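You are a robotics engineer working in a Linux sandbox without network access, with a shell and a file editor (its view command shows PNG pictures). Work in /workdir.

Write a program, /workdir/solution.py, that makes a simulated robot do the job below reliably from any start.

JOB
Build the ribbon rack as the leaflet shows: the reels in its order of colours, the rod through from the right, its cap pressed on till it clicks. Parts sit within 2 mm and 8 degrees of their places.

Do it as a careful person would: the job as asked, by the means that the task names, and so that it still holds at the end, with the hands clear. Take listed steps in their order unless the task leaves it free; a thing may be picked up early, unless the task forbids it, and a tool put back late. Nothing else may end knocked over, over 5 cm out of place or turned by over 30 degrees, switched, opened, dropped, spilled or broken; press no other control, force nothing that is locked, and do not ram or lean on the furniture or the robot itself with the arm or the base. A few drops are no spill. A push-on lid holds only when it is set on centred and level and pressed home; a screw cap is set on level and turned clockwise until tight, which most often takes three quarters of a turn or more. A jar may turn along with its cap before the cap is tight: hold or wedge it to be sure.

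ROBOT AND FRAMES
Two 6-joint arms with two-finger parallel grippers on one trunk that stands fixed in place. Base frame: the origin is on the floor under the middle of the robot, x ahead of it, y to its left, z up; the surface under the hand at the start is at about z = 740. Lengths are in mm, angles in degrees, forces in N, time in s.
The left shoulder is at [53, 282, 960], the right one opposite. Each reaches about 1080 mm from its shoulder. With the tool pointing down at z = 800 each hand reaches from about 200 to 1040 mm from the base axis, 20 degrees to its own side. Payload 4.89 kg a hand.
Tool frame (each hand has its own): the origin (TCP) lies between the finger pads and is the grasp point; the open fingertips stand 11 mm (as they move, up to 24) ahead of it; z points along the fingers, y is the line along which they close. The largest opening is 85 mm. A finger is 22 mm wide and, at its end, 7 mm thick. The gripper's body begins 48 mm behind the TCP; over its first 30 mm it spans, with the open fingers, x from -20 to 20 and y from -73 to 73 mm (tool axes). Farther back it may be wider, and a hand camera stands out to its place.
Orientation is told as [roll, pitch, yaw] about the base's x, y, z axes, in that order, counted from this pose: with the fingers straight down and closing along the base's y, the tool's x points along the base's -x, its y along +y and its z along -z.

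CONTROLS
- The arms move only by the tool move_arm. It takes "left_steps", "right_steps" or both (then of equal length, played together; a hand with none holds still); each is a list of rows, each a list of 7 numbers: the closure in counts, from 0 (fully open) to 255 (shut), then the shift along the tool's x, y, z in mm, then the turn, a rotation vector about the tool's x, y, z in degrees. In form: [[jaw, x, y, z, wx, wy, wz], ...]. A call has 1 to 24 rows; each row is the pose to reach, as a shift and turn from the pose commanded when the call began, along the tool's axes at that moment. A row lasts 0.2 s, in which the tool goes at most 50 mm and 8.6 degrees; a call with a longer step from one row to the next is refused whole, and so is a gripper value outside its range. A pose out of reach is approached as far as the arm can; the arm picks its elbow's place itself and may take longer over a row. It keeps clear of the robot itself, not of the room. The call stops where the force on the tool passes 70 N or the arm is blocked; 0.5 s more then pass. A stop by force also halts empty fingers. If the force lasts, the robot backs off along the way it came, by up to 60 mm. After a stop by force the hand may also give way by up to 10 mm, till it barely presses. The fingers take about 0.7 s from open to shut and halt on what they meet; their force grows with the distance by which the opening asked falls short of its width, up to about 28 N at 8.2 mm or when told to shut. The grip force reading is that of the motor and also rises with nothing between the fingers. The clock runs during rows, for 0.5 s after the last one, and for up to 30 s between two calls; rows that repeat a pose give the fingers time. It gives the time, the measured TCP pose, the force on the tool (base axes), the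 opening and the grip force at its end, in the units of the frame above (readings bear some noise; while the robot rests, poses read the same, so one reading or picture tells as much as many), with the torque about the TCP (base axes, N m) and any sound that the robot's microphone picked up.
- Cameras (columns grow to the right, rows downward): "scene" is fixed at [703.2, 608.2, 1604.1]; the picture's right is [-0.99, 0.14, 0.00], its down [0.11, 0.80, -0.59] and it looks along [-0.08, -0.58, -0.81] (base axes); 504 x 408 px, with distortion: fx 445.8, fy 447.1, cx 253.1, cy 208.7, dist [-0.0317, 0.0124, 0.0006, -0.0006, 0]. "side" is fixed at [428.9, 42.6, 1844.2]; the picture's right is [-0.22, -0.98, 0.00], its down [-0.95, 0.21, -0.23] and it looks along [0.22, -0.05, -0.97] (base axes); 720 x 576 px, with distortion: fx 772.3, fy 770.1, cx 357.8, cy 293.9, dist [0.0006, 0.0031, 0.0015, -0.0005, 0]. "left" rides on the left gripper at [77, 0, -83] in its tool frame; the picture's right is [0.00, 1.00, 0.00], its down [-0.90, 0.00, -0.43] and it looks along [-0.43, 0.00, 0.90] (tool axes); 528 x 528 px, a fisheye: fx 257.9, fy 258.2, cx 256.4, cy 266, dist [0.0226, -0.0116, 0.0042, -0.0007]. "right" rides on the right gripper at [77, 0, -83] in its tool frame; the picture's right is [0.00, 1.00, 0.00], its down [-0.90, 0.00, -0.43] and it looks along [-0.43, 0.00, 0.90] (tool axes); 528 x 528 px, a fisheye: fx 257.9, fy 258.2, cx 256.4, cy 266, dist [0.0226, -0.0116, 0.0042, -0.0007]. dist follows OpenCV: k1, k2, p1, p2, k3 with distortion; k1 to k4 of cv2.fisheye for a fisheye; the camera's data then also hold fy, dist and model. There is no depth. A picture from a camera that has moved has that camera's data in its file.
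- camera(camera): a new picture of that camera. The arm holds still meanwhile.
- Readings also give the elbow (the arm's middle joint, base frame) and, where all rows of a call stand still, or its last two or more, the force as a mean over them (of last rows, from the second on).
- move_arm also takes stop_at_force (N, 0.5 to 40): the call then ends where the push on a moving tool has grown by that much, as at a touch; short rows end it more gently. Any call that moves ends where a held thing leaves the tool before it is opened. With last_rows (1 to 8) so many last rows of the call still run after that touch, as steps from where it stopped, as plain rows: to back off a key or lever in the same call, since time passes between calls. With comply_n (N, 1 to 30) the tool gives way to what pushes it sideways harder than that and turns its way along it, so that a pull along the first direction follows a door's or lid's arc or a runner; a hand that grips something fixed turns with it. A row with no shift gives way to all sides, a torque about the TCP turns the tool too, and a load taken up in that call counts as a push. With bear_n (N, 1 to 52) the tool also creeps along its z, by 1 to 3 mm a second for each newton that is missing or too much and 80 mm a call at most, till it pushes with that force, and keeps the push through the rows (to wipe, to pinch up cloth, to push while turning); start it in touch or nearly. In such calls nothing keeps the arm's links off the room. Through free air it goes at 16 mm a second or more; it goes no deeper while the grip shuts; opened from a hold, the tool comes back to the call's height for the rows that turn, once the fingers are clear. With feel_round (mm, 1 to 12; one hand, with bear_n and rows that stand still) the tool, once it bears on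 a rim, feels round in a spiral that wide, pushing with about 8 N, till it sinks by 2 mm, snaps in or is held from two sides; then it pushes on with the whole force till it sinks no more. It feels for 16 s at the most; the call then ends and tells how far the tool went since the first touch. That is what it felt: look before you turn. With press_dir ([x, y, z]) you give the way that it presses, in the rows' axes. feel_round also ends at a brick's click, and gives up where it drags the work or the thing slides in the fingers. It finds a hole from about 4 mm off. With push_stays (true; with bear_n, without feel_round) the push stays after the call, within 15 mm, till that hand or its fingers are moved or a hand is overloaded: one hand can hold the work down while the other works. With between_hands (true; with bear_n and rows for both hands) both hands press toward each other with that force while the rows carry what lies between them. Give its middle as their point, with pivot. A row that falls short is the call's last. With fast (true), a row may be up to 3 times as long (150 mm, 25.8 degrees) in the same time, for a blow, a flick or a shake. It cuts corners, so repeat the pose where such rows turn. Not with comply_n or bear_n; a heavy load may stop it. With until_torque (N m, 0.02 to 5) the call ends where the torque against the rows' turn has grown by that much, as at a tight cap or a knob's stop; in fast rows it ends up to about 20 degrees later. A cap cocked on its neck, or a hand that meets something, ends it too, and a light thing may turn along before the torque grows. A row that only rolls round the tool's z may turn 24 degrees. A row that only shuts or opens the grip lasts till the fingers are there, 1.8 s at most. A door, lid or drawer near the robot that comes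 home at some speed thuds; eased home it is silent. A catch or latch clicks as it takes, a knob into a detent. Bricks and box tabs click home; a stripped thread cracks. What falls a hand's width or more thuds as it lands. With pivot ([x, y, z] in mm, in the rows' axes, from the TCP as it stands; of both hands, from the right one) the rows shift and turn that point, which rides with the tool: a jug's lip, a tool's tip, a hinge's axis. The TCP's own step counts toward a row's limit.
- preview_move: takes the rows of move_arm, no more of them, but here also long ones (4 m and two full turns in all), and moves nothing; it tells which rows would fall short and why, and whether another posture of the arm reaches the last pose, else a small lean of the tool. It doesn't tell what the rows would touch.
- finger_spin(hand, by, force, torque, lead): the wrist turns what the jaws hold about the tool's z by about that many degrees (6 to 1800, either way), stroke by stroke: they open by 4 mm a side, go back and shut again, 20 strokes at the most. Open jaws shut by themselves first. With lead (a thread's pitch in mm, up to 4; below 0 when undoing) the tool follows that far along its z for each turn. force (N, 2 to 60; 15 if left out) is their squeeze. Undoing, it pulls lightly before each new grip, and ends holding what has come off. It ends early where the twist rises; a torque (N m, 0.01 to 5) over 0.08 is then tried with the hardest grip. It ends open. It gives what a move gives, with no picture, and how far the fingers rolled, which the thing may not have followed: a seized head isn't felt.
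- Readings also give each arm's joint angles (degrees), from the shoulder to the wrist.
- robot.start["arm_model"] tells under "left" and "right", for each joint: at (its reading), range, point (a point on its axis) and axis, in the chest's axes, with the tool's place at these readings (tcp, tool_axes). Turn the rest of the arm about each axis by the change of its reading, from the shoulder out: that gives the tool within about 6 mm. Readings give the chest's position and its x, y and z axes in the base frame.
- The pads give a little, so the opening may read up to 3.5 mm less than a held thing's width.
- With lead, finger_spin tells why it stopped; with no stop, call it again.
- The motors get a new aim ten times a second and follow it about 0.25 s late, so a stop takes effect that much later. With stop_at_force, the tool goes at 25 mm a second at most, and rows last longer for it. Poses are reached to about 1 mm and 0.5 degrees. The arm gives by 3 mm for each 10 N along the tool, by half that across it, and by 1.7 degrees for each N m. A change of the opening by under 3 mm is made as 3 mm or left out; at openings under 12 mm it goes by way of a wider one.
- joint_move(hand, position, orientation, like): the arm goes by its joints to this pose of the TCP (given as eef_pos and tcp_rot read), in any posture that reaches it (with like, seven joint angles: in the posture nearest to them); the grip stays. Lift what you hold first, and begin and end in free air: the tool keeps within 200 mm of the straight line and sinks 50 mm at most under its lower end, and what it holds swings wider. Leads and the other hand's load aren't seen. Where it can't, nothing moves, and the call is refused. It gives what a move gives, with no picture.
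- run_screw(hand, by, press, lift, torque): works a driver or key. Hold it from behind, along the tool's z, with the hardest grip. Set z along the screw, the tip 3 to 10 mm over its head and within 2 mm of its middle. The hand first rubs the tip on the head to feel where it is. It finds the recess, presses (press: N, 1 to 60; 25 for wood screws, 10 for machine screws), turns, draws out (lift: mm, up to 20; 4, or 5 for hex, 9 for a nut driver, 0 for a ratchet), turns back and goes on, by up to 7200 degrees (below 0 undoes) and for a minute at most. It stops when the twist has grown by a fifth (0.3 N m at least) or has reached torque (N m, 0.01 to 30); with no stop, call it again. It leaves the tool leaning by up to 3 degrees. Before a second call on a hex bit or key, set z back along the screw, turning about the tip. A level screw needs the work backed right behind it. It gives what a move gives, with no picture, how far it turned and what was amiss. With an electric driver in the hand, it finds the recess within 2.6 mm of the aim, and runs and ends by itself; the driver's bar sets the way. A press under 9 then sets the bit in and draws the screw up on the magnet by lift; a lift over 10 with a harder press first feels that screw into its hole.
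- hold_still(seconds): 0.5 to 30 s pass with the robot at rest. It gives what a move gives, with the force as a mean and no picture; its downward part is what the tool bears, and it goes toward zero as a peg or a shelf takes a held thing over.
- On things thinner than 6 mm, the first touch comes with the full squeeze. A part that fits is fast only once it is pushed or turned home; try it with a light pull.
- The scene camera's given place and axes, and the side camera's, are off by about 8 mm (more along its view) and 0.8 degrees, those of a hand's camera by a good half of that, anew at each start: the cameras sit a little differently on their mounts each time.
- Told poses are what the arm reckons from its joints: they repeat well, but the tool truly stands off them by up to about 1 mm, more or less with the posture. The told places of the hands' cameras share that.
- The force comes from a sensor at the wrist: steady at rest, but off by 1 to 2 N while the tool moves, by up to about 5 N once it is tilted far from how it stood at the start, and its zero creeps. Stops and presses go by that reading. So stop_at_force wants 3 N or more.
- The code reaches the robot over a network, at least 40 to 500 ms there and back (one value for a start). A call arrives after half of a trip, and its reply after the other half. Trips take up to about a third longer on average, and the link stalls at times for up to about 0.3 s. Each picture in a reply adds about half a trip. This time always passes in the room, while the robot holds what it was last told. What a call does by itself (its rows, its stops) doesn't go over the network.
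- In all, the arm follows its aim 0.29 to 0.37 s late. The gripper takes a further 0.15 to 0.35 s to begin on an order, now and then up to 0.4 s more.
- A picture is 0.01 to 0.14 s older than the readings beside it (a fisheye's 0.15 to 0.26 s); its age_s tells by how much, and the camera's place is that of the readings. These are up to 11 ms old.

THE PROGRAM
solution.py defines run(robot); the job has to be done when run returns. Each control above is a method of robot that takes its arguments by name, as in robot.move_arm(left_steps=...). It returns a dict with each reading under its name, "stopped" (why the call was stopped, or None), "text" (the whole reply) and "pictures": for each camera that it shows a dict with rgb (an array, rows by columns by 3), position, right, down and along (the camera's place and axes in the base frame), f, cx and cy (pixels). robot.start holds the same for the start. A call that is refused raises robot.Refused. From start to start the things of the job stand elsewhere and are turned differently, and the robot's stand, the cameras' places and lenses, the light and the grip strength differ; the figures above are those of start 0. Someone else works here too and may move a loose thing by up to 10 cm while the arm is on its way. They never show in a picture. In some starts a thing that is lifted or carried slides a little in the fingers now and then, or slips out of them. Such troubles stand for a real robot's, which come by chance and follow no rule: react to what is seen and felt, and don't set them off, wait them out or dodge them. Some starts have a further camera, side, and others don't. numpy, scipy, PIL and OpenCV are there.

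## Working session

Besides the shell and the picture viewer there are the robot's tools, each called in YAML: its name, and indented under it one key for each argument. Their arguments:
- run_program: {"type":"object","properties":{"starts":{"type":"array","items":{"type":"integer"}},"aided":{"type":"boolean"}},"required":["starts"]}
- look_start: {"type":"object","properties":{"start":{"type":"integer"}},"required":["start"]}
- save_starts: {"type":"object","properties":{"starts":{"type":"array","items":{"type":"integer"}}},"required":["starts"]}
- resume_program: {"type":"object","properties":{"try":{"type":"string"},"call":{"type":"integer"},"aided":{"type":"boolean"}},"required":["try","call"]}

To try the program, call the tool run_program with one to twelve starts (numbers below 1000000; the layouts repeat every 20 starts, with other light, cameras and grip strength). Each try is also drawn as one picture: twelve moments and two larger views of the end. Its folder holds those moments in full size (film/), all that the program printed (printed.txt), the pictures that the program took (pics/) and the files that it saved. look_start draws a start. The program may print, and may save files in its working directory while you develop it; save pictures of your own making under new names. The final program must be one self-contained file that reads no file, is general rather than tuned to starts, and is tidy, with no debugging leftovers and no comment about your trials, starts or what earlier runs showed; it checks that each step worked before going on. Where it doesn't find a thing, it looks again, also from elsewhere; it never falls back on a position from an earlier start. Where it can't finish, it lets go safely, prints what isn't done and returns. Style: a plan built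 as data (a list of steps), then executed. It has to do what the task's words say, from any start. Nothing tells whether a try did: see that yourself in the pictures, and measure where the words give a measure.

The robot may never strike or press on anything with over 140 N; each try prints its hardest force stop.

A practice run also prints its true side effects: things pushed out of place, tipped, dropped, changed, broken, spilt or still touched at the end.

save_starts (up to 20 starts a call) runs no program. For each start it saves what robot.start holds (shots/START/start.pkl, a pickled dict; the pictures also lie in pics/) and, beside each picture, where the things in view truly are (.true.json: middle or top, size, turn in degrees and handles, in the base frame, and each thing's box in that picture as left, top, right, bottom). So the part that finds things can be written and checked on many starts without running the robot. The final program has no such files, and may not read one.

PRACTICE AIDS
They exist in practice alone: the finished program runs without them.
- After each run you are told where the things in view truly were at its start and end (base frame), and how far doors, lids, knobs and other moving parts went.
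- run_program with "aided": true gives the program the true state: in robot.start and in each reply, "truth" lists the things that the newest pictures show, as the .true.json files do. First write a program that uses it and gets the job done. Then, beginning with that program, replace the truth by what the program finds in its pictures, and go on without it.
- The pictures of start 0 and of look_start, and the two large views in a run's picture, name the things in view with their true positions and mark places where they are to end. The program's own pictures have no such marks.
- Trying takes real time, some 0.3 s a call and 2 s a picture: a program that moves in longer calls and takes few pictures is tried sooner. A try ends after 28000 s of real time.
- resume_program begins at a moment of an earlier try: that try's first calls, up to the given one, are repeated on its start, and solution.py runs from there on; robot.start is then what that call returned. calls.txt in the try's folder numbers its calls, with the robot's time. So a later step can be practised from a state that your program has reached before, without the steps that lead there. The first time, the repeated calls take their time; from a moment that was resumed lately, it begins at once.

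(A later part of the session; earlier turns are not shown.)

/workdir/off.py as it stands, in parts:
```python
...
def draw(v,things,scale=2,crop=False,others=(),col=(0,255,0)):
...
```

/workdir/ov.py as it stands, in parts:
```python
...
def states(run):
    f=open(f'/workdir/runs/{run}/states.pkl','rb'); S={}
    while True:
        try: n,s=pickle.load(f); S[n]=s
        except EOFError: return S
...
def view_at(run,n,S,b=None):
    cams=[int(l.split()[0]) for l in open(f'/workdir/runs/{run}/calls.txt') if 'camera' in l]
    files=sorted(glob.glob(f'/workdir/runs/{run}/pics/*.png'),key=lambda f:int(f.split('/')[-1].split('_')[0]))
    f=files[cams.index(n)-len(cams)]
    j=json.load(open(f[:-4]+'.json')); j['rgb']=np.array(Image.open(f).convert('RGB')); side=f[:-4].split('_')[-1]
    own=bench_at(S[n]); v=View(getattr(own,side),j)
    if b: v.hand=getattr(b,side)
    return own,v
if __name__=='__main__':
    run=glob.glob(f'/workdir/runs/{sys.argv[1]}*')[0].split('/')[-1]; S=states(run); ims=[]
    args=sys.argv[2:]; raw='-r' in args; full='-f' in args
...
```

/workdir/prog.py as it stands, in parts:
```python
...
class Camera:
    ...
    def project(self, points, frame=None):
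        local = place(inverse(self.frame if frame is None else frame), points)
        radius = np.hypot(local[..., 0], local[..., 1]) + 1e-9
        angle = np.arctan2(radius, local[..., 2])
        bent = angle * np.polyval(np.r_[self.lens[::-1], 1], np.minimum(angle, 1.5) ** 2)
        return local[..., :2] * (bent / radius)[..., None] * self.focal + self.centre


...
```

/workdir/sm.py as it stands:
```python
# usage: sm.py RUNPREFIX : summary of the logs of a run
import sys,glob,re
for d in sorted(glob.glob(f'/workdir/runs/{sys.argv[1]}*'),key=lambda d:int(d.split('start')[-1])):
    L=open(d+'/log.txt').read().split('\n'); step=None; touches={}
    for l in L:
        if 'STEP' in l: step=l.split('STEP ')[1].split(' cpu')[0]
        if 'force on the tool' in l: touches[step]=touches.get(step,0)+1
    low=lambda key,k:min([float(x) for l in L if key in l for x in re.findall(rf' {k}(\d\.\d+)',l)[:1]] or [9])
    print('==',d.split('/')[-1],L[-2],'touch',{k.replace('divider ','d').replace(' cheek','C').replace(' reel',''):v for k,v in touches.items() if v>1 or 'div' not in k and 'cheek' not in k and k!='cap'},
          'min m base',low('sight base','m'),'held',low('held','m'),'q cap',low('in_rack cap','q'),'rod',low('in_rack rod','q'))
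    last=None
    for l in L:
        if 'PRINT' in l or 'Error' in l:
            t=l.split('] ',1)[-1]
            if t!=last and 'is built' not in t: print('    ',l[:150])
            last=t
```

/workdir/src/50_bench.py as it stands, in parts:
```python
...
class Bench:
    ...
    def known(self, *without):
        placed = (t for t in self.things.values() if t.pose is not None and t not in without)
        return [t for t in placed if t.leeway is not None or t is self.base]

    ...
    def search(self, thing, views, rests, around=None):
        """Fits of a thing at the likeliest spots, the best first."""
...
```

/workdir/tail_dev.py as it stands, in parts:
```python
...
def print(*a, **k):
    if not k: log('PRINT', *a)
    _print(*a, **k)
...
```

run_program:
  starts: [90,91,93,94,95,97,98,99,103]
  aided: true

```text
start 90: the program ran to its end; ended at 950 s after 421 calls; force stops 0; side effects: none; picture: runs/016_start90/film.png
truly, at the start (base frame, mm): rack base middle [713.0, 1.0, 758.0], turned -97.0 degrees; end cheek middle [789.0, 335.0, 784.0], turned -79.0 degrees; divider middle [692.0, 363.0, 778.0], turned -79.0 degrees; divider middle [701.0, 318.0, 778.0], turned -79.0 degrees; divider middle [718.0, 228.0, 778.0], turned -79.0 degrees; divider middle [780.0, 380.0, 778.0], turned -79.0 degrees; divider middle [798.0, 290.0, 778.0], turned -79.0 degrees; divider middle [806.0, 245.0, 778.0], turned -79.0 degrees; end cheek middle [709.0, 273.0, 784.0], turned -79.0 degrees; ribbon reel middle [711.0, -308.0, 751.0], turned 92.0 degrees; ribbon reel middle [881.0, -320.0, 751.0], turned 151.0 degrees; ribbon reel middle [552.0, -424.0, 751.0], turned -176.0 degrees; ribbon reel middle [791.0, -229.0, 751.0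], turned -165.0 degrees; ribbon reel middle [661.0, -388.0, 751.0], turned 161.0 degrees; ribbon reel middle [772.0, -386.0, 751.0], turned -94.0 degrees; ribbon reel middle [699.0, -218.0, 751.0], turned 82.0 degrees
truly, at the end (base frame, mm): rack base middle [713.0, 1.0, 758.0], turned -97.0 degrees; end cheek middle [712.0, -113.0, 787.0], turned -97.0 degrees; divider middle [720.0, -49.0, 781.0], turned -97.0 degrees; divider middle [724.0, -17.0, 781.0], turned -97.0 degrees; divider middle [735.0, 78.0, 781.0], turned -97.0 degrees; divider middle [716.0, -80.0, 781.0], turned -97.0 degrees; divider middle [727.0, 14.0, 781.0], turned -97.0 degrees; divider middle [731.0, 46.0, 781.0], turned -97.0 degrees; end cheek middle [739.0, 111.0, 787.0], turned -97.0 degrees; ribbon reel middle [737.0, 94.0, 790.0], turned 173.0 degrees; ribbon reel middle [733.0, 61.0, 789.0], turned -7.0 degrees; ribbon reel middle [729.0, 31.0, 789.0], turned 173.0 degrees; ribbon reel middle [725.0, -1.0, 790.0], turned -7.0 degrees; ribbon reel middle [722.0, -32.0, 789.0], turned 173.0 degrees; ribbon reel middle [718.0, -64.0, 789.0], turned -7.0 degrees; ribbon reel middle [714.0, -95.0, 789.0], turned 173.0 degrees
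the rack is built

start 91: the program ran to its end; ended at 990 s after 421 calls; force stops 0; side effects: none; picture: runs/016_start91/film.png
truly, at the start (base frame, mm): rack base middle [458.0, -51.0, 758.0], turned -18.0 degrees; end cheek middle [632.0, 296.0, 784.0], turned -88.0 degrees; divider middle [540.0, 338.0, 778.0], turned -88.0 degrees; divider middle [542.0, 292.0, 778.0], turned -88.0 degrees; divider middle [546.0, 200.0, 778.0], turned -88.0 degrees; divider middle [630.0, 342.0, 778.0], turned -88.0 degrees; divider middle [634.0, 250.0, 778.0], turned -88.0 degrees; divider middle [636.0, 204.0, 778.0], turned -88.0 degrees; end cheek middle [544.0, 246.0, 784.0], turned -88.0 degrees; ribbon reel middle [542.0, -246.0, 751.0], turned 111.0 degrees; ribbon reel middle [751.0, -304.0, 751.0], turned -21.0 degrees; ribbon reel middle [416.0, -355.0, 751.0], turned 78.0 degrees; ribbon reel middle [646.0, -293.0, 751.0], turned 163.0 degrees; ribbon reel middle [574.0, -536.0, 751.0], turned 46.0 degrees; ribbon reel middle [842.0, -362.0, 751.0], turned 125.0 degrees; ribbon reel middle [530.0, -404.0, 751.0], turned 74.0 degrees
truly, at the end (base frame, mm): rack base middle [640.0, -60.0, 758.0], turned -78.0 degrees; end cheek middle [676.0, -167.0, 787.0], turned -78.0 degrees; divider middle [663.0, -104.0, 781.0], turned -78.0 degrees; divider middle [656.0, -72.0, 781.0], turned -78.0 degrees; divider middle [637.0, 20.0, 781.0], turned -78.0 degrees; divider middle [670.0, -135.0, 781.0], turned -78.0 degrees; divider middle [650.0, -41.0, 781.0], turned -78.0 degrees; divider middle [643.0, -11.0, 781.0], turned -78.0 degrees; end cheek middle [630.0, 53.0, 787.0], turned -78.0 degrees; ribbon reel middle [634.0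, 35.0, 789.0], turned -168.0 degrees; ribbon reel middle [640.0, 5.0, 790.0], turned 12.0 degrees; ribbon reel middle [647.0, -27.0, 789.0], turned -168.0 degrees; ribbon reel middle [653.0, -57.0, 789.0], turned -168.0 degrees; ribbon reel middle [660.0, -88.0, 789.0], turned -168.0 degrees; ribbon reel middle [666.0, -119.0, 789.0], turned -168.0 degrees; ribbon reel middle [672.0, -149.0, 789.0], turned 12.0 degrees
pink reel: the pink reel is not where it was
the rack is built

start 93: the program ran to its end; ended at 1003 s after 446 calls; force stops 0; side effects: none; picture: runs/016_start93/film.png
truly, at the start (base frame, mm): rack base middle [597.0, 65.0, 758.0], turned -33.0 degrees; end cheek middle [744.0, 334.0, 784.0], turned -113.0 degrees; divider middle [679.0, 412.0, 778.0], turned -113.0 degrees; divider middle [661.0, 369.0, 778.0], turned -113.0 degrees; divider middle [625.0, 285.0, 778.0], turned -113.0 degrees; divider middle [762.0, 377.0, 778.0], turned -113.0 degrees; divider middle [726.0, 292.0, 778.0], turned -113.0 degrees; divider middle [708.0, 250.0, 778.0], turned -113.0 degrees; end cheek middle [643.0, 327.0, 784.0], turned -113.0 degrees; ribbon reel middle [672.0, -304.0, 751.0], turned 104.0 degrees; ribbon reel middle [760.0, -179.0, 751.0], turned 101.0 degrees; ribbon reel middle [551.0, -473.0, 751.0], turned 68.0 degrees; ribbon reel middle [588.0, -104.0, 751.0], turned 62.0 degrees; ribbon reel middle [646.0, -416.0, 751.0], turned 130.0 degrees; ribbon reel middle [683.0, -195.0, 751.0], turned 90.0 degrees; ribbon reel middle [577.0, -297.0, 751.0], turned -100.0 degrees
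truly, at the end (base frame, mm): rack base middle [686.0, 1.0, 758.0], turned -78.0 degrees; end cheek middle [722.0, -107.0, 787.0], turned -78.0 degrees; divider middle [715.0, -74.0, 781.0], turned -78.0 degrees; divider middle [702.0, -12.0, 781.0], turned -78.0 degrees; divider middle [689.0, 50.0, 781.0], turned -78.0 degrees; divider middle [708.0, -43.0, 781.0], turned -78.0 degrees; divider middle [695.0, 19.0, 781.0], turned -78.0 degrees; divider middle [682.0, 81.0, 781.0], turned -78.0 degrees; end cheek middle [675.0, 113.0, 787.0], turned -78.0 degrees; ribbon reel middle [679.0, 97.0, 790.0], turned 12.0 degrees; ribbon reel middle [685.0, 65.0, 790.0], turned 12.0 degrees; ribbon reel middle [692.0, 34.0, 789.0], turned -168.0 degrees; ribbon reel middle [698.0, 3.0, 789.0], turned 12.0 degrees; ribbon reel middle [705.0, -27.0, 790.0], turned -168.0 degrees; ribbon reel middle [711.0, -59.0, 790.0], turned -168.0 degrees; ribbon reel middle [718.0, -90.0, 789.0], turned -168.0 degrees
pink reel: the pink reel has left the right hand
the rack is built

start 94: the program ran to its end; ended at 873 s after 386 calls; force stops 0; side effects: none; picture: runs/016_start94/film.png
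truly, at the start (base frame, mm): rack base middle [614.0, -79.0, 758.0], turned 179.0 degrees; end cheek middle [662.0, 245.0, 784.0], turned -63.0 degrees; divider middle [561.0, 245.0, 778.0], turned -63.0 degrees; divider middle [581.0, 204.0, 778.0], turned -63.0 degrees; divider middle [622.0, 122.0, 778.0], turned -63.0 degrees; divider middle [641.0, 286.0, 778.0], turned -63.0 degrees; divider middle [682.0, 204.0, 778.0], turned -63.0 degrees; divider middle [703.0, 162.0, 778.0], turned -63.0 degrees; end cheek middle [602.0, 163.0, 784.0], turned -63.0 degrees; ribbon reel middle [712.0, -441.0, 751.0], turned 158.0 degrees; ribbon reel middle [818.0, -279.0, 751.0], turned -157.0 degrees; ribbon reel middle [593.0, -592.0, 751.0], turned 78.0 degrees; ribbon reel middle [650.0, -216.0, 751.0], turned 145.0 degrees; ribbon reel middle [824.0, -580.0, 751.0], turned 143.0 degrees; ribbon reel middle [852.0, -370.0, 751.0], turned -63.0 degrees; ribbon reel middle [476.0, -316.0, 751.0], turned -9.0 degrees
truly, at the end (base frame, mm): rack base middle [685.0, -45.0, 758.0], turned -90.0 degrees; end cheek middle [698.0, -158.0, 787.0], turned -90.0 degrees; divider middle [698.0, -93.0, 781.0], turned -90.0 degrees; divider middle [698.0, -61.0, 781.0], turned -90.0 degrees; divider middle [698.0, 34.0, 781.0], turned -90.0 degrees; divider middle [698.0, -124.0, 781.0], turned -90.0 degrees; divider middle [698.0, -29.0, 781.0], turned -90.0 degrees; divider middle [698.0, 2.0, 781.0], turned -90.0 degrees; end cheek middle [698.0, 67.0, 787.0], turned -90.0 degrees; ribbon reel middle [698.0, 50.0, 789.0], turned 180.0 degrees; ribbon reel middle [698.0, 18.0, 790.0], turned 180.0 degrees; ribbon reel middle [698.0, -13.0, 789.0], turned 0.0 degrees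; ribbon reel middle [698.0, -45.0, 790.0], turned 0.0 degrees; ribbon reel middle [698.0, -77.0, 789.0], turned 180.0 degrees; ribbon reel middle [698.0, -109.0, 789.0], turned 0.0 degrees; ribbon reel middle [698.0, -141.0, 789.0], turned 0.0 degrees
the rack is built

start 95: the program ran to its end; ended at 1094 s after 488 calls; force stops 0; side effects: none; picture: runs/016_start95/film.png
truly, at the start (base frame, mm): rack base middle [619.0, -107.0, 758.0], turned -107.0 degrees; end cheek middle [795.0, 246.0, 784.0], turned -91.0 degrees; divider middle [706.0, 293.0, 778.0], turned -91.0 degrees; divider middle [705.0, 247.0, 778.0], turned -91.0 degrees; divider middle [704.0, 155.0, 778.0], turned -91.0 degrees; divider middle [796.0, 292.0, 778.0], turned -91.0 degrees; divider middle [795.0, 200.0, 778.0], turned -91.0 degrees; divider middle [794.0, 154.0, 778.0], turned -91.0 degrees; end cheek middle [705.0, 201.0, 784.0], turned -91.0 degrees; ribbon reel middle [662.0, -402.0, 751.0], turned 4.0 degrees; ribbon reel middle [818.0, -305.0, 751.0], turned 89.0 degrees; ribbon reel middle [564.0, -536.0, 751.0], turned 36.0 degrees; ribbon reel middle [833.0, -210.0, 751.0], turned -158.0 degrees; ribbon reel middle [830.0, -553.0, 751.0], turned 173.0 degrees; ribbon reel middle [782.0, -433.0, 751.0], turned -124.0 degrees; ribbon reel middle [529.0, -385.0, 751.0], turned -52.0 degrees
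truly, at the end (base frame, mm): rack base middle [619.0, -107.0, 758.0], turned -107.0 degrees; end cheek middle [599.0, -219.0, 787.0], turned 73.0 degrees; divider middle [609.0, -187.0, 781.0], turned -107.0 degrees; divider middle [627.0, -126.0, 781.0], turned -107.0 degrees; divider middle [646.0, -65.0, 781.0], turned -107.0 degrees; divider middle [618.0, -156.0, 781.0], turned -107.0 degrees; divider middle [636.0, -95.0, 781.0], turned -107.0 degrees; divider middle [655.0, -35.0, 781.0], turned -107.0 degrees; end cheek middle [664.0, -3.0, 787.0], turned -107.0 degrees; ribbon reel middle [659.0, -20.0, 790.0], turned -17.0 degrees; ribbon reel middle [650.0, -50.0, 790.0], turned -17.0 degrees; ribbon reel middle [641.0, -80.0, 789.0], turned -17.0 degrees; ribbon reel middle [631.0, -111.0, 789.0], turned 163.0 degrees; ribbon reel middle [622.0, -141.0, 789.0], turned 163.0 degrees; ribbon reel middle [613.0, -172.0, 789.0], turned -17.0 degrees; ribbon reel middle [604.0, -202.0, 790.0], turned -17.0 degrees
right cheek: the right cheek has left the left hand
right cheek: the right cheek does not show in the fingers
right cheek: the right cheek is not where it was
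green reel: the green reel is not where it was
the rack is built

start 97: the program ran to its end; ended at 955 s after 408 calls; force stops 0; side effects: none; picture: runs/016_start97/film.png
truly, at the start (base frame, mm): rack base middle [691.0, -139.0, 758.0], turned -89.0 degrees; end cheek middle [816.0, 130.0, 784.0], turned -91.0 degrees; divider middle [727.0, 177.0, 778.0], turned -91.0 degrees; divider middle [726.0, 131.0, 778.0], turned -91.0 degrees; divider middle [725.0, 39.0, 778.0], turned -91.0 degrees; divider middle [817.0, 176.0, 778.0], turned -91.0 degrees; divider middle [816.0, 84.0, 778.0], turned -91.0 degrees; divider middle [815.0, 38.0, 778.0], turned -91.0 degrees; end cheek middle [726.0, 85.0, 784.0], turned -91.0 degrees; ribbon reel middle [708.0, -456.0, 751.0], turned 111.0 degrees; ribbon reel middle [795.0, -317.0, 751.0], turned 98.0 degrees; ribbon reel middle [620.0, -576.0, 751.0], turned 107.0 degrees; ribbon reel middle [635.0, -346.0, 751.0], turned -1.0 degrees; ribbon reel middle [725.0, -568.0, 751.0], turned 58.0 degrees; ribbon reel middle [832.0, -460.0, 751.0], turned 51.0 degrees; ribbon reel middle [592.0, -456.0, 751.0], turned -3.0 degrees
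truly, at the end (base frame, mm): rack base middle [690.0, -139.0, 758.0], turned -89.0 degrees; end cheek middle [706.0, -252.0, 787.0], turned -89.0 degrees; divider middle [705.0, -218.0, 781.0], turned -89.0 degrees; divider middle [704.0, -155.0, 781.0], turned -89.0 degrees; divider middle [703.0, -91.0, 781.0], turned -89.0 degrees; divider middle [705.0, -187.0, 781.0], turned -89.0 degrees; divider middle [703.0, -123.0, 781.0], turned -89.0 degrees; divider middle [702.0, -60.0, 781.0], turned -89.0 degrees; end cheek middle [702.0, -26.0, 787.0], turned -89.0 degrees; ribbon reel middle [702.0, -44.0, 790.0], turned -179.0 degrees; ribbon reel middle [702.0, -75.0, 790.0], turned 1.0 degrees; ribbon reel middle [703.0, -107.0, 790.0], turned -179.0 degrees; ribbon reel middle [703.0, -139.0, 790.0], turned 1.0 degrees; ribbon reel middle [704.0, -170.0, 789.0], turned 1.0 degrees; ribbon reel middle [705.0, -202.0, 789.0], turned -179.0 degrees; ribbon reel middle [705.0, -233.0, 789.0], turned 1.0 degrees
the rack is built

start 98: the program ran to its end; ended at 938 s after 419 calls; force stops 0; side effects: none; picture: runs/016_start98/film.png
truly, at the start (base frame, mm): rack base middle [655.0, -22.0, 758.0], turned -81.0 degrees; end cheek middle [744.0, 278.0, 784.0], turned -91.0 degrees; divider middle [654.0, 326.0, 778.0], turned -91.0 degrees; divider middle [654.0, 280.0, 778.0], turned -91.0 degrees; divider middle [652.0, 188.0, 778.0], turned -91.0 degrees; divider middle [744.0, 324.0, 778.0], turned -91.0 degrees; divider middle [743.0, 232.0, 778.0], turned -91.0 degrees; divider middle [742.0, 186.0, 778.0], turned -91.0 degrees; end cheek middle [653.0, 234.0, 784.0], turned -91.0 degrees; ribbon reel middle [609.0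, -368.0, 751.0], turned 85.0 degrees; ribbon reel middle [776.0, -220.0, 751.0], turned 94.0 degrees; ribbon reel middle [486.0, -462.0, 751.0], turned -89.0 degrees; ribbon reel middle [592.0, -209.0, 751.0], turned -144.0 degrees; ribbon reel middle [713.0, -448.0, 751.0], turned -103.0 degrees; ribbon reel middle [850.0, -366.0, 751.0], turned 75.0 degrees; ribbon reel middle [434.0, -305.0, 751.0], turned 45.0 degrees
truly, at the end (base frame, mm): rack base middle [655.0, -22.0, 758.0], turned -81.0 degrees; end cheek middle [685.0, -132.0, 787.0], turned -81.0 degrees; divider middle [679.0, -98.0, 781.0], turned -81.0 degrees; divider middle [670.0, -35.0, 781.0], turned -81.0 degrees; divider middle [660.0, 27.0, 781.0], turned -81.0 degrees; divider middle [675.0, -67.0, 781.0], turned -81.0 degrees; divider middle [665.0, -4.0, 781.0], turned -81.0 degrees; divider middle [656.0, 59.0, 781.0], turned -81.0 degrees; end cheek middle [651.0, 92.0, 787.0], turned -81.0 degrees; ribbon reel middle [653.0, 74.0, 790.0], turned -171.0 degrees; ribbon reel middle [658.0, 43.0, 789.0], turned 9.0 degrees; ribbon reel middle [663.0, 12.0, 790.0], turned 9.0 degrees; ribbon reel middle [668.0, -20.0, 790.0], turned -171.0 degrees; ribbon reel middle [672.0, -50.0, 789.0], turned -171.0 degrees; ribbon reel middle [678.0, -83.0, 790.0], turned -171.0 degrees; ribbon reel middle [682.0, -114.0, 790.0], turned 9.0 degrees
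pink reel: the pink reel has left the right hand
the rack is built

start 99: the program ran to its end; ended at 1186 s after 542 calls; force stops 0; side effects: none; picture: runs/016_start99/film.png
truly, at the start (base frame, mm): rack base middle [688.0, -56.0, 758.0], turned -89.0 degrees; end cheek middle [752.0, 237.0, 784.0], turned -119.0 degrees; divider middle [696.0, 321.0, 778.0], turned -119.0 degrees; divider middle [673.0, 281.0, 778.0], turned -119.0 degrees; divider middle [628.0, 201.0, 778.0], turned -119.0 degrees; divider middle [774.0, 278.0, 778.0], turned -119.0 degrees; divider middle [729.0, 197.0, 778.0], turned -119.0 degrees; divider middle [707.0, 157.0, 778.0], turned -119.0 degrees; end cheek middle [651.0, 241.0, 784.0], turned -119.0 degrees; ribbon reel middle [774.0, -435.0, 751.0], turned 119.0 degrees; ribbon reel middle [815.0, -311.0, 751.0], turned -113.0 degrees; ribbon reel middle [569.0, -553.0, 751.0], turned -129.0 degrees; ribbon reel middle [694.0, -279.0, 751.0], turned 150.0 degrees; ribbon reel middle [756.0, -610.0, 751.0], turned -135.0 degrees; ribbon reel middle [855.0, -428.0, 751.0], turned -90.0 degrees; ribbon reel middle [522.0, -380.0, 751.0], turned -80.0 degrees
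truly, at the end (base frame, mm): rack base middle [688.0, -55.0, 758.0], turned -89.0 degrees; end cheek middle [699.0, 58.0, 787.0], turned -89.0 degrees; divider middle [703.0, -134.0, 781.0], turned -89.0 degrees; divider middle [703.0, -103.0, 781.0], turned -89.0 degrees; divider middle [701.0, -39.0, 781.0], turned -89.0 degrees; divider middle [702.0, -71.0, 781.0], turned -89.0 degrees; divider middle [700.0, -8.0, 781.0], turned -89.0 degrees; divider middle [699.0, 24.0, 781.0], turned -89.0 degrees; end cheek middle [704.0, -168.0, 787.0], turned -89.0 degrees; ribbon reel middle [699.0, 40.0, 790.0], turned 1.0 degrees; ribbon reel middle [700.0, 8.0, 790.0], turned -179.0 degrees; ribbon reel middle [700.0, -23.0, 790.0], turned 1.0 degrees; ribbon reel middle [701.0, -55.0, 790.0], turned 1.0 degrees; ribbon reel middle [702.0, -86.0, 790.0], turned -179.0 degrees; ribbon reel middle [703.0, -120.0, 790.0], turned 1.0 degrees; ribbon reel middle [704.0, -149.0, 789.0], turned 1.0 degrees
divider 5: the divider 5 does not sit in its place
divider 5: the divider 5 does not sit in its place
cap: the cap does not keep still in the fingers
cap: the base is not where it was
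cap: the base is not where it was
cap: the base is not where it was
cap: the base is not where it was
cap: the base is not where it was
cap: the base is not where it was
cap: the base is not where it was
not done: cap, ruler, centring the reels

start 103: the program ran to its end; ended at 845 s after 390 calls; force stops 0; side effects: none; picture: runs/016_start103/film.png
truly, at the start (base frame, mm): rack base middle [603.0, -2.0, 758.0], turned 171.0 degrees; end cheek middle [737.0, 374.0, 784.0], turned -67.0 degrees; divider middle [636.0, 381.0, 778.0], turned -67.0 degrees; divider middle [654.0, 339.0, 778.0], turned -67.0 degrees; divider middle [690.0, 254.0, 778.0], turned -67.0 degrees; divider middle [719.0, 417.0, 778.0], turned -67.0 degrees; divider middle [755.0, 332.0, 778.0], turned -67.0 degrees; divider middle [773.0, 290.0, 778.0], turned -67.0 degrees; end cheek middle [672.0, 297.0, 784.0], turned -67.0 degrees; ribbon reel middle [651.0, -305.0, 751.0], turned 172.0 degrees; ribbon reel middle [707.0, -148.0, 751.0], turned -35.0 degrees; ribbon reel middle [587.0, -394.0, 751.0], turned 107.0 degrees; ribbon reel middle [540.0, -192.0, 751.0], turned 31.0 degrees; ribbon reel middle [740.0, -453.0, 751.0], turned -114.0 degrees; ribbon reel middle [780.0, -310.0, 751.0], turned -139.0 degrees; ribbon reel middle [410.0, -352.0, 751.0], turned 78.0 degrees
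truly, at the end (base frame, mm): rack base middle [565.0, 15.0, 758.0], turned -90.0 degrees; end cheek middle [580.0, -98.0, 787.0], turned -90.0 degrees; divider middle [579.0, -33.0, 781.0], turned -90.0 degrees; divider middle [579.0, -1.0, 781.0], turned -89.0 degrees; divider middle [578.0, 94.0, 781.0], turned -90.0 degrees; divider middle [579.0, -64.0, 781.0], turned -90.0 degrees; divider middle [579.0, 30.0, 781.0], turned -90.0 degrees; divider middle [578.0, 62.0, 781.0], turned -90.0 degrees; end cheek middle [578.0, 127.0, 787.0], turned -90.0 degrees; ribbon reel middle [578.0, 110.0, 789.0], turned -180.0 degrees; ribbon reel middle [578.0, 79.0, 790.0], turned 0.0 degrees; ribbon reel middle [578.0, 47.0, 790.0], turned -180.0 degrees; ribbon reel middle [578.0, 15.0, 789.0], turned 0.0 degrees; ribbon reel middle [579.0, -18.0, 789.0], turned -180.0 degrees; ribbon reel middle [579.0, -49.0, 789.0], turned 0.0 degrees; ribbon reel middle [579.0, -80.0, 789.0], turned -180.0 degrees
the rack is built
```

```bash
cd /workdir; python3 sm.py 016; awk '/STEP cap/{f=1} f' runs/016_start99/log.txt | cut -c1-170 | head -60
```

```text
== 016_start90 [421 950s] END cpu 93 rss 274 touch {'purple': 1, 'pink': 1} min m base 0.9 held 1.03 q cap 0.6 rod 0.83
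== 016_start91 [421 990s] END cpu 96 rss 272 touch {'purple': 1} min m base 0.75 held 1.09 q cap 0.78 rod 0.72
     [251 580s] PRINT pink reel: the pink reel is not where it was
== 016_start93 [446 1003s] END cpu 106 rss 379 touch {'leftC': 2} min m base 0.86 held 1.12 q cap 0.76 rod 0.87
     [280 612s] PRINT pink reel: the pink reel has left the right hand
== 016_start94 [386 873s] END cpu 92 rss 261 touch {'purple': 1} min m base 0.97 held 1.03 q cap 0.8 rod 0.83
== 016_start95 [488 1094s] END cpu 106 rss 270 touch {'d6': 2, 'green': 1, 'blue': 1, 'purple': 1, 'cap': 2} min m base 0.91 held 0.62 q cap 0.49 rod 0.82
     [63 147s] PRINT right cheek: the right cheek has left the left hand
     [81 198s] PRINT right cheek: the right cheek does not show in the fingers
     [89 210s] PRINT right cheek: the right cheek is not where it was
     [257 570s] PRINT green reel: the green reel is not where it was
== 016_start97 [408 955s] END cpu 94 rss 266 touch {'d6': 4} min m base 0.79 held 1.13 q cap 0.72 rod 0.75
== 016_start98 [419 938s] END cpu 97 rss 272 touch {'d3': 2, 'd6': 3, 'cap': 2} min m base 0.73 held 1.12 q cap 0.82 rod 0.72
     [267 589s] PRINT pink reel: the pink reel has left the right hand
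== 016_start99 [542 1186s] END cpu 131 rss 275 touch {} min m base 0.54 held 1.14 q cap 9 rod 0.86
     [154 305s] PRINT divider 5: the divider 5 does not sit in its place
     [373 773s] PRINT cap: the cap does not keep still in the fingers
     [393 816s] PRINT cap: the base is not where it was
     [542 1186s] PRINT not done: cap, ruler, centring the reels
== 016_start103 [390 845s] END cpu 91 rss 274 touch {'purple': 1, 'cap': 2} min m base 1.07 held 1.24 q cap 0.67 rod 0.81
[354 728s] STEP cap cpu 92
[354 728s]   grip cap left c6.8 t49/41 s0
[358 743s]   sight cap m1.94 q0.86 n42 moved[ 0.3 -0.  -0.2] 0.0deg cpu0.1 
[360 746s]   sight cap m1.76 q0.78 n28 moved[ 0.4 -0.3  0.2] 0.0deg cpu0.1 
[361 748s]   fingers left 0 -> 21.3
[366 765s]   held cap m1.75 q0.90 n18 moved[-0.3  0.8  1.4] 5.2deg cpu0.1  w 21.3
[366 765s]   sight base m1.44 q0.81 n548 moved[ 0.4 -0.5 -0.4] 0.4deg cpu0.3 err[-0.1 -0.6 -0.1]
[368 767s]   held cap m1.64 q0.85 n17 moved[ 0.2 -0.8 -0.4] 9.1deg cpu0.1  w 21.3
[368 767s]   sight base m1.45 q0.78 n561 moved[ 0.3  0.4 -0.1] 0.2deg cpu0.3 err[ 0.  -0.3 -0.2]
[370 769s]   held cap m1.81 q0.95 n19 moved[-0.2  0.7  1. ] 7.8deg cpu0.1  w 21.3
[370 769s]   sight base m1.43 q0.81 n516 moved[-0.1 -0.1  0.2] 0.3deg cpu0.3 err[-0.2 -0.4  0.1]
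[372 771s]   held cap m1.63 q0.80 n16 moved[ 0.4 -0.3 -0. ] 4.0deg cpu0.1  w 21.3
[372 771s]   sight base m1.45 q0.79 n559 moved[ 0.2  0.5 -0.1] 0.3deg cpu0.3 err[-0.1 -0.1 -0. ]
[373 773s] PRINT cap: the cap does not keep still in the fingers
[379 786s]   held cap m1.87 q0.95 n19 moved[-0.1 -0.1 -1.1] 3.0deg cpu0.1  w 21.3
[381 789s]   fingers left 28 -> 28.3
[383 791s]   sight cap m1.98 q0.85 n29 moved[-2.3 -1.7  0. ] 0.2deg cpu0.1 
[383 791s] STEP cap cpu 96
[383 791s]   grip cap left c1.5 t4/4 s0
[386 801s]   sight cap m2.01 q0.81 n39 moved[ 0.5 -0.2 -0.1] 0.3deg cpu0.1 
[388 804s]   sight cap m1.72 q0.58 n28 moved[ 0.3 -0.1 -0.1] 1.3deg cpu0.1 
[389 806s]   fingers left 0 -> 22.1
[393 816s]   held cap m1.20 q0.84 n27 moved[ 0.  -0.2 -0.3] 1.6deg cpu0.1  w 22.1
[393 816s]   sight base m0.66 q0.65 n20 moved[4.1 0.3 0.2] 1.9deg cpu0.3 err[-0.1 -0.1 -0. ]
[393 816s] PRINT cap: the base is not where it was
[399 829s]   held cap m1.67 q0.84 n27 moved[ 0.  -0.2 -0.2] 0.2deg cpu0.1  w 22.1
[401 832s]   fingers left 28 -> 28.0
[403 834s]   sight cap m2.10 q0.90 n43 moved[ 0.4 -0.1 -0. ] 1.3deg cpu0.1 
[406 844s]   search base 1 views rests 1.47[688. -55. 740.] 1.47[688. -55. 740.] 1.47[688. -55. 740.]
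[406 844s]   find base True err[-0.2 -0.2  0.3]
[406 844s] STEP cap cpu 101
[406 844s]   grip cap left c1.4 t4/4 s0
[409 857s]   sight cap m2.08 q0.88 n42 moved[-0.2  0.  -0. ] 0.0deg cpu0.1 
[411 860s]   sight cap m1.70 q0.56 n27 moved[ 0.  -0.3 -0.1] 1.4deg cpu0.1 
[412 862s]   fingers left 0 -> 22.1
[416 873s]   held cap m1.22 q0.84 n27 moved[-0.  -0.4 -0.6] 1.0deg cpu0.1  w 22.1
[416 873s]   sight base m0.54 q0.53 n16 moved[ 0.3 -1.7  0.1] 0.2deg cpu0.3 err[-0.2 -0.2  0.3]
[416 873s] PRINT cap: the base is not where it was
[422 886s]   held cap m1.68 q0.84 n27 moved[ 0.1 -0.1 -0.1] 0.1deg cpu0.1  w 22.1
[424 890s]   fingers left 28 -> 28.0
[426 892s]   sight cap m2.04 q0.83 n40 moved[ 1.  -0.2  0. ] 1.1deg cpu0.1 
[429 902s]   search base 1 views rests 1.48[688. -55. 740.] 1.48[688. -55. 740.] 1.48[688. -55. 740.]
[429 902s]   find base True err[-0.2 -0.2  0.4]
[429 902s] STEP cap cpu 106
[429 902s]   grip cap left c1.4 t4/4 s0
[432 915s]   sight cap m2.12 q0.92 n44 moved[-0.2  0.3  0. ] 0.9deg cpu0.1 
[434 918s]   sight cap m1.71 q0.58 n28 moved[ 0.2 -0.7 -0.1] 1.1deg cpu0.1 
[435 920s]   fingers left 0 -> 22.1
[439 931s]   held cap m1.23 q0.88 n28 moved[ 0.2 -0.1 -0.7] 1.3deg cpu0.1  w 22.1
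[439 931s]   sight base m0.63 q0.62 n18 moved[ 0.9 -1.4  0.2] 0.3deg cpu0.3 err[-0.2 -0.2  0.4]
[439 931s] PRINT cap: the base is not where it was
[445 944s]   held cap m1.67 q0.84 n27 moved[ 0.1 -0.2 -0.3] 0.3deg cpu0.1  w 22.1
[447 948s]   fingers left 28 -> 28.0
[449 949s]   sight cap m2.03 q0.83 n40 moved[ 0.5  0.1 -0. ] 1.4deg cpu0.1 
[452 959s]   search base 1 views rests 1.54[688. -56. 741.] 1.54[688. -56. 741.] 1.54[688. -56. 741.]
[452 959s]   find base True err[-0.2 -0.5  0.5]
[452 959s] STEP cap cpu 111
[452 959s]   grip cap left c1.4 t4/4 s0
[455 972s]   sight cap m2.15 q0.94 n45 moved[-0.1 -0.2  0. ] 1.8deg cpu0.1 
[457 976s]   sight cap m1.74 q0.60 n29 moved[ 0.3 -0.3 -0.1] 1.7deg cpu0.1 
```

```bash
cd /workdir; export OMP_NUM_THREADS=1 OPENBLAS_NUM_THREADS=1; cat > cr.py <<'E'
# usage: cr.py RUN thing half scale n1 n2 ... : crops about a thing, with and without its outline
from ov import *
run=glob.glob(f'/workdir/runs/{sys.argv[1]}*')[0].split('/')[-1]; S=states(run); name=sys.argv[2]; half=int(sys.argv[3]); k=int(sys.argv[4]); ims=[]
for n in map(int,sys.argv[5:]):
    b,v=view_at(run,n,S); t=b.things[name]
    im=draw(v,[(t.shape,t.pose)],scale=k,others=[(o.shape,o.pose) for o in b.known(t,b.room)]); raw=draw(v,[],scale=k)
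    c=np.clip((v.project(t.middle)*k).astype(int),half*k,(528-half)*k); cut=lambda a:a[c[1]-half*k:c[1]+half*k,c[0]-half*k:c[0]+half*k]
    im=np.vstack([cut(im),cut(raw)]); cv2.putText(im,str(n),(5,20),0,.7,(0,255,255),2); ims.append(im)
cv2.imwrite('v/a.png',np.hstack(ims))
E
python3 cr.py 016_start99 cap 62 3 366 368 370 372 393
```

```text
(no output)
```

View /workdir/v/a.png

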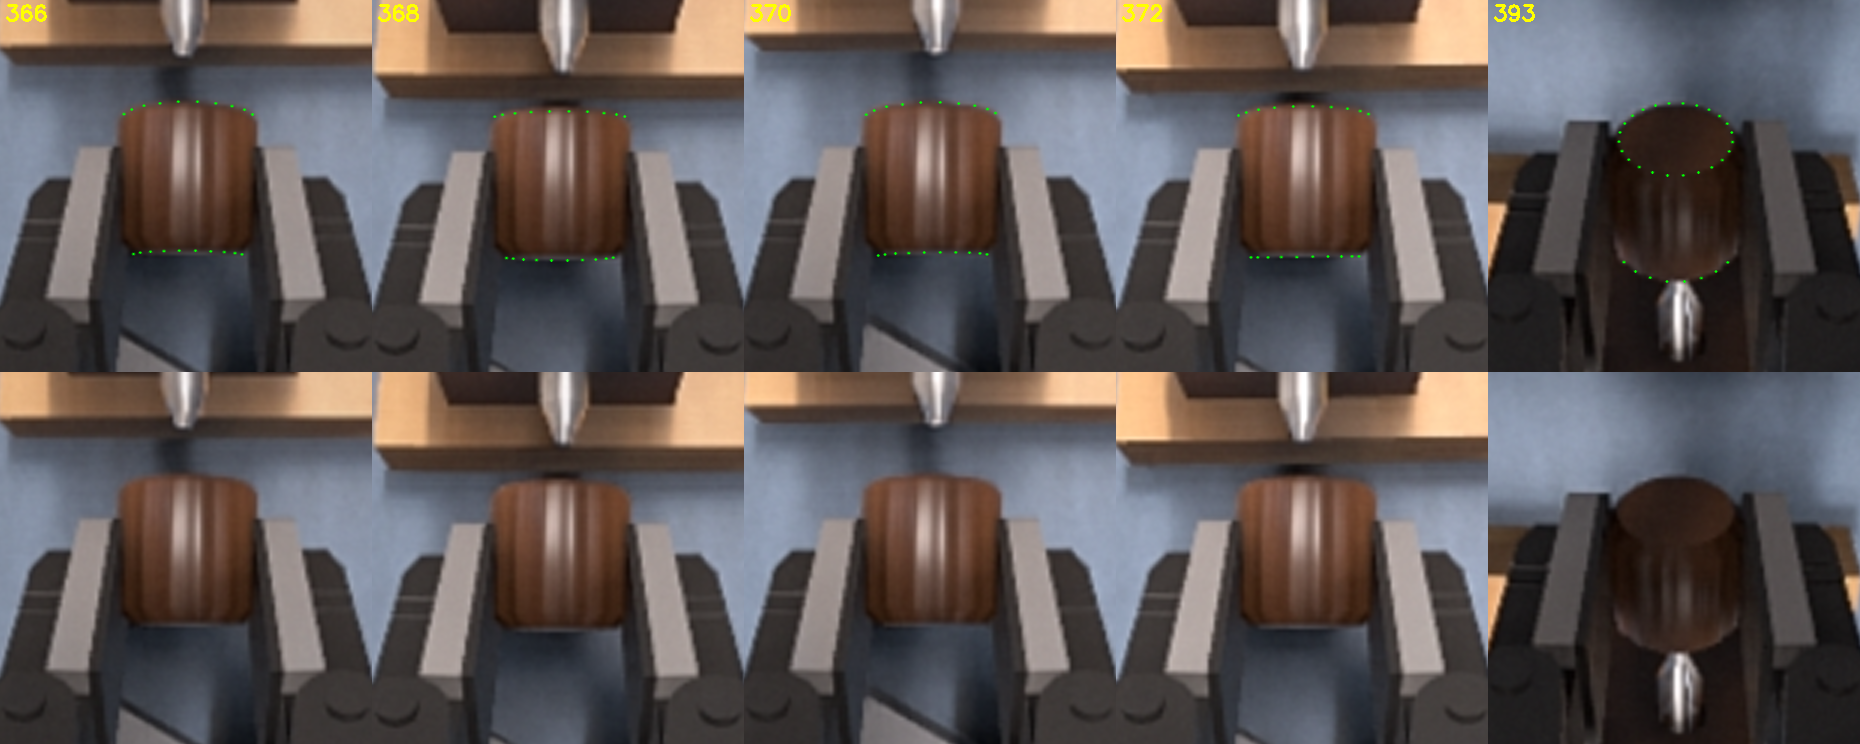

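```bash
cd /workdir; awk '/STEP divider 5/{f=1} /STEP divider 6/{f=0} f' runs/016_start99/log.txt | cut -c1-170; echo; awk '/STEP right cheek/{f=1} /STEP divider 1/{f=0} f' runs/016_start95/log.txt | cut -c1-170; echo; cat runs/01[356]*/log.txt | grep "  held" | python3 -c "
import sys,re,numpy as np
for l in sys.stdin:
    m=re.search(r'moved\[(.*?)\] ([\d.]+)deg',l); v=np.array(m[1].split(),float)
    if np.linalg.norm(v)>3 or float(m[2])>5: print(l.strip()[:140])"
```

```text
[134 265s] STEP divider 5 cpu 46
[134 265s]   grip divider 5 left c2.0 t4/4 s0
[136 271s]   sight divider 5 m1.43 q0.91 n64 moved[-0.1 -0.2  1.1] 0.4deg cpu0.1 err[-0.2  0.3  0.4]
[138 274s]   sight divider 5 m1.48 q0.91 n64 moved[0.3 0.2 0.1] 0.5deg cpu0.1 err[0.2 0.4 0.6]
[139 277s]   fingers left 0 -> 47.9
[141 280s]   held divider 5 m1.19 q0.83 n57 moved[-0.2 -0.5  0.4] 0.4deg cpu0.1 err[-0.4  0.1  0.3] w 47.9
[141 280s]   sight base m1.53 q0.92 n337 moved[ 0.   0.6 -0.5] 0.1deg cpu0.2 err[-0.5  0.1 -0.3]
[143 282s]   held divider 5 m1.20 q0.83 n58 moved[ 0.   0.1 -0.1] 0.1deg cpu0.1 err[-0.6  0.1  1.2] w 47.9
[143 282s]   sight base m1.53 q0.93 n337 moved[-0.4 -0.4  1. ] 0.0deg cpu0.2 err[-0.9 -0.3  0.2]
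[146 288s]   fingers left 54 -> 54.0
[148 290s]   sight base m1.72 q0.92 n476 moved[ 0.  -0.2  0.2] 0.1deg cpu0.2 err[-0.9 -0.5  0.3]
[148 290s]   in_rack divider 5 1 q0.25 n15 [-0.8  0.1  0. ]
[154 305s]   sight base m1.73 q0.86 n1474 moved[ 0.3  0.4 -0.2] 0.1deg cpu0.6 err[-0.5 -0.4 -0.1]
[154 305s]   in_rack divider 5 2 q0.30 n24 [ 0.5 -0.1 -0. ]
[154 305s] PRINT divider 5: the divider 5 does not sit in its place
[158 310s]   in_rack divider 5 1 q0.33 n12 [-0.1  0.1 -0. ]
[158 310s]   search divider 5 1 views rests 1.36[ 697. -103.  751.] 1.29[ 708. -103.  757.] 1.26[ 702. -106.  740.]
[160 315s]   in_rack divider 5 2 q0.41 n42 [-0.1  0.  -0. ]
[160 315s]   search divider 5 2 views rests 1.27[ 705. -103.  749.] 1.22[ 701. -103.  750.] 1.01[ 702. -103.  748.]
[160 315s]   find divider 5 True err[ 0.3 -0.2  1.1]
[160 315s] STEP divider 5 cpu 54
[164 325s]   sight base m1.75 q0.87 n1491 moved[-0.1  0.2  0.1] 0.2deg cpu0.6 err[-0.5 -0.5 -0.2]
[164 325s]   in_rack divider 5 2 q0.26 n21 [ 0.5  0.1 -0. ]
[164 325s] PRINT divider 5: the divider 5 does not sit in its place
[168 330s]   in_rack divider 5 1 q0.44 n15 [-0.9  0.1  0. ]
[168 330s]   search divider 5 1 views rests 1.38[ 705. -103.  749.] 1.36[ 702. -106.  740.] 1.22[ 699. -104.  765.]
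[170 336s]   in_rack divider 5 2 q0.42 n43 [-1.2  0.1  0.1]
[170 336s]   search divider 5 2 views rests 1.25[ 695. -104.  749.] 1.22[ 705. -103.  748.] 1.02[ 702. -102.  748.]
[170 336s]   find divider 5 True err[-1.7 -0.5  0.1]
[170 336s] STEP divider 5 cpu 59
[170 336s]   grip divider 5 right c1.3 t10/0 s0
[172 342s]   sight divider 5 m1.23 q0.97 n57 moved[1.4 0.1 0.7] 8.6deg cpu0.1 err[-0.3 -0.4  0.8]
[172 342s]   grip divider 5 right c1.1 t2/4 s0
[174 344s]   sight divider 5 m1.15 q0.88 n51 moved[-0.2  0.6 -0.4] 1.3deg cpu0.1 err[-0.5  0.2  0.4]
[176 348s]   sight divider 5 m1.16 q0.84 n48 moved[-0.1 -0.3  0.4] 0.2deg cpu0.1 err[-0.5 -0.2  0.7]
[177 350s]   fingers right 0 -> 47.9
[179 352s]   held divider 5 m1.27 q0.86 n60 moved[-0.  -0.  -0.1] 0.8deg cpu0.1 err[-0.6  0.2  0.7] w 47.9
[179 352s]   sight base m1.51 q0.88 n338 moved[0.4 0.3 0.7] 0.1deg cpu0.2 err[-0.1 -0.2  0.3]
[182 359s]   fingers right 54 -> 54.0
[184 361s]   sight base m1.70 q0.89 n489 moved[-0.1 -0.1 -0. ] 0.1deg cpu0.3 err[-0.3 -0.3  0.1]
[184 361s]   in_rack divider 5 1 q0.90 n54 [ 0.1  0.2 -0. ]

[57 132s] STEP right cheek cpu 34
[57 132s]   grip right cheek left c2.3 t4/4 s0
[59 136s]   sight right cheek m1.47 q0.86 n69 moved[0.6 0.6 2.1] 0.3deg cpu0.1 err[0.5 0.  1. ]
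[61 140s]   sight right cheek m1.40 q0.82 n65 moved[ 0.   0.  -0.3] 0.6deg cpu0.1 err[0.5 0.  0.7]
[62 143s]   fingers left 0 -> 48.1
[63 147s]   ! stopped in row 18 (left hand): the held thing left the tool; the commanded  [] ('left', array([ 595.8, -217.8,  847.2]), array([-0.2,  1.4, -0.2]))
[63 147s] PRINT right cheek: the right cheek has left the left hand
[69 161s]   in_rack right cheek 1 q0.21 n8 [ 0.2  0.  -0. ]
[69 161s]   search right cheek 1 views rests 1.08[ 613. -246.  745.] 1.00[ 614. -255.  740.] 0.99[ 614. -255.  740.]
[71 167s]   in_rack right cheek 2 q0.13 n15 [ 0.1 -0.   0. ]
[71 167s]   search right cheek 2 views rests 1.18[ 621. -213.  745.] 1.12[ 621. -213.  744.] 1.12[ 621. -213.  744.]
[71 167s]   find right cheek True err[  2.9   1.2 -17.5]
[71 167s] STEP right cheek cpu 40
[71 167s]   grip right cheek right c5.8 t49/41 s0
[75 184s]   sight right cheek m1.19 q0.57 n34 moved[ 0.7 -0.3  0. ] 0.3deg cpu0.1 err[  3.6   0.9 -17.5]
[77 187s]   sight right cheek m1.08 q0.50 n30 moved[ 1.7  0.1 -0. ] 1.3deg cpu0.1 err[  5.3   1.  -17.5]
[78 189s]   fingers right 0 -> 48.7
[81 198s]   held right cheek m0.62 q0.28 n17 moved[-1.  -2.1 -0.3] 4.1deg cpu0.1 err[ 6.3 18.9 -1.3] w 48.7
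[81 198s] PRINT right cheek: the right cheek does not show in the fingers
[85 204s]   held right cheek m0.88 q0.30 n18 moved[0.1 1.8 0.9] 6.8deg cpu0.1 err[ 0.5 19.7 -1.2] w 48.3
[87 208s]   fingers right 54 -> 53.5
[89 210s]   sight right cheek m0.04 q0.08 n8 moved[-0.1  0.5 -0.1] 0.0deg cpu0.1 err[ 4.  1. 35.]
[89 210s] PRINT right cheek: the right cheek is not where it was
[93 219s]   in_rack right cheek 1 q0.13 n6 [-0.4  0.  -0. ]
[93 219s]   search right cheek 1 views rests 2.18[ 440. -179.  745.] 2.18[ 440. -179.  745.] 2.18[ 441. -179.  745.]
[93 219s]   find right cheek True err[-0.4  0.7  0.7]
[93 219s] STEP right cheek cpu 42
[93 219s]   grip right cheek right c5.3 t45/45 s0
[95 225s]   sight right cheek m2.12 q1.00 n82 moved[-0.5 -1.   0.2] 0.1deg cpu0.1 err[-0.9 -0.2  0.9]
[97 229s]   sight right cheek m2.10 q0.98 n80 moved[-0.2 -0.  -0. ] 0.1deg cpu0.1 err[-1.1 -0.3  0.9]
[98 232s]   fingers right 0 -> 48.1
[100 237s]   held right cheek m1.63 q0.93 n57 moved[-0.5 -0.2 -0.4] 0.5deg cpu0.1 err[-0.5 -0.7  1.3] w 48.1
[100 237s]   sight base m1.20 q0.83 n205 moved[1.2 0.  1. ] 0.2deg cpu0.2 err[ 0.4 -0.1  1. ]
[102 239s]   held right cheek m1.63 q0.92 n56 moved[ 0.  -0.1 -0.1] 0.5deg cpu0.1 err[-0.6 -0.8  1.8] w 48.1
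[102 239s]   sight base m1.21 q0.82 n214 moved[0.3 0.3 0.5] 0.0deg cpu0.2 err[0.7 0.3 1.4]
[104 244s]   ! stopped in row 10 (right hand): the force on the tool changed by as much as [] ('right', array([ 593.3, -237.1,  810.7]), array([1.3, 0.2, 0.8]))
[106 246s]   held right cheek m1.56 q0.87 n53 moved[-0.  -0.1 -0. ] 0.2deg cpu0.1 err[-0.4 -0.3  1.8] w 48.1
[106 246s]   sight base m1.23 q0.86 n219 moved[-0.2 -0.5 -0. ] 0.2deg cpu0.2 err[ 0.5 -0.1  1.2]
[109 253s]   fingers right 54 -> 53.5
[111 255s]   sight base m1.00 q0.80 n224 moved[0.5 0.4 0.2] 0.1deg cpu0.2 err[0.8 0.5 1. ]
[111 255s]   in_rack right cheek 1 q0.95 n69 [0.3 0.1 0.1]

[169 439s]   held divider 5 m1.44 q0.96 n68 moved[ 0.2 -0.1 -3.1] 0.3deg cpu0.2 err[0.6 0.1 0.5] w 48.0
[268 709s]   held blue reel m1.11 q0.68 n41 moved[-0.2  8.8 -0.9] 2.4deg cpu0.2 err[ 0.3 -2.3  7.9] w 52.8
[270 712s]   held blue reel m1.36 q0.79 n46 moved[ 0.   1.7 -7.2] 0.4deg cpu0.2 err[ 0.2 -0.8  0.3] w 52.8
[59 172s]   held left cheek m1.80 q0.95 n72 moved[-0.2 -0.2 -7.5] 0.5deg cpu0.2 err[ 0.7 -0.   1.2] w 48.0
[60 173s]   held right cheek m1.74 q0.95 n70 moved[ 0.1 -0.3 -5. ] 0.3deg cpu0.1 err[ 0.9  0.6 -0. ] w 48.0
[73 174s]   held right cheek m1.84 q0.99 n74 moved[ 0.1  0.2 -4.5] 0.4deg cpu0.1 err[0.6 0.3 0.3] w 47.9
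[169 393s]   held red reel m1.09 q0.73 n44 moved[ 1.3 -3.6  0.3] 1.3deg cpu0.1 err[0.2 0.1 2.1] w 52.8
[85 191s]   held left cheek m1.43 q0.95 n71 moved[-0.  -0.2 -6.5] 0.8deg cpu0.1 err[-0.1 -0.4  0.9] w 48.0
[100 222s]   held right cheek m1.43 q0.97 n73 moved[-0.1  0.1 -5.2] 0.5deg cpu0.1 err[-0.3  0.4  1.2] w 48.0
[357 806s]   held cap m1.57 q0.86 n18 moved[-0.3 -0.8  0.3] 6.7deg cpu0.1  w 21.8
[85 204s]   held right cheek m0.88 q0.30 n18 moved[0.1 1.8 0.9] 6.8deg cpu0.1 err[ 0.5 19.7 -1.2] w 48.3
[203 445s]   held divider 6 m1.20 q0.85 n61 moved[ 0.1 -0.1 -4. ] 1.0deg cpu0.1 err[-0.4  0.1  1.2] w 48.1
[351 781s]   held rod m1.00 q0.54 n113 moved[-1.  -3.1 -0.6] 1.1deg cpu0.3  w 7.6
[309 691s]   held rod m1.16 q0.53 n124 moved[ 0.1 -0.5 -3.5] 1.5deg cpu0.4  w 7.6
[366 765s]   held cap m1.75 q0.90 n18 moved[-0.3  0.8  1.4] 5.2deg cpu0.1  w 21.3
[368 767s]   held cap m1.64 q0.85 n17 moved[ 0.2 -0.8 -0.4] 9.1deg cpu0.1  w 21.3
[370 769s]   held cap m1.81 q0.95 n19 moved[-0.2  0.7  1. ] 7.8deg cpu0.1  w 21.3
```

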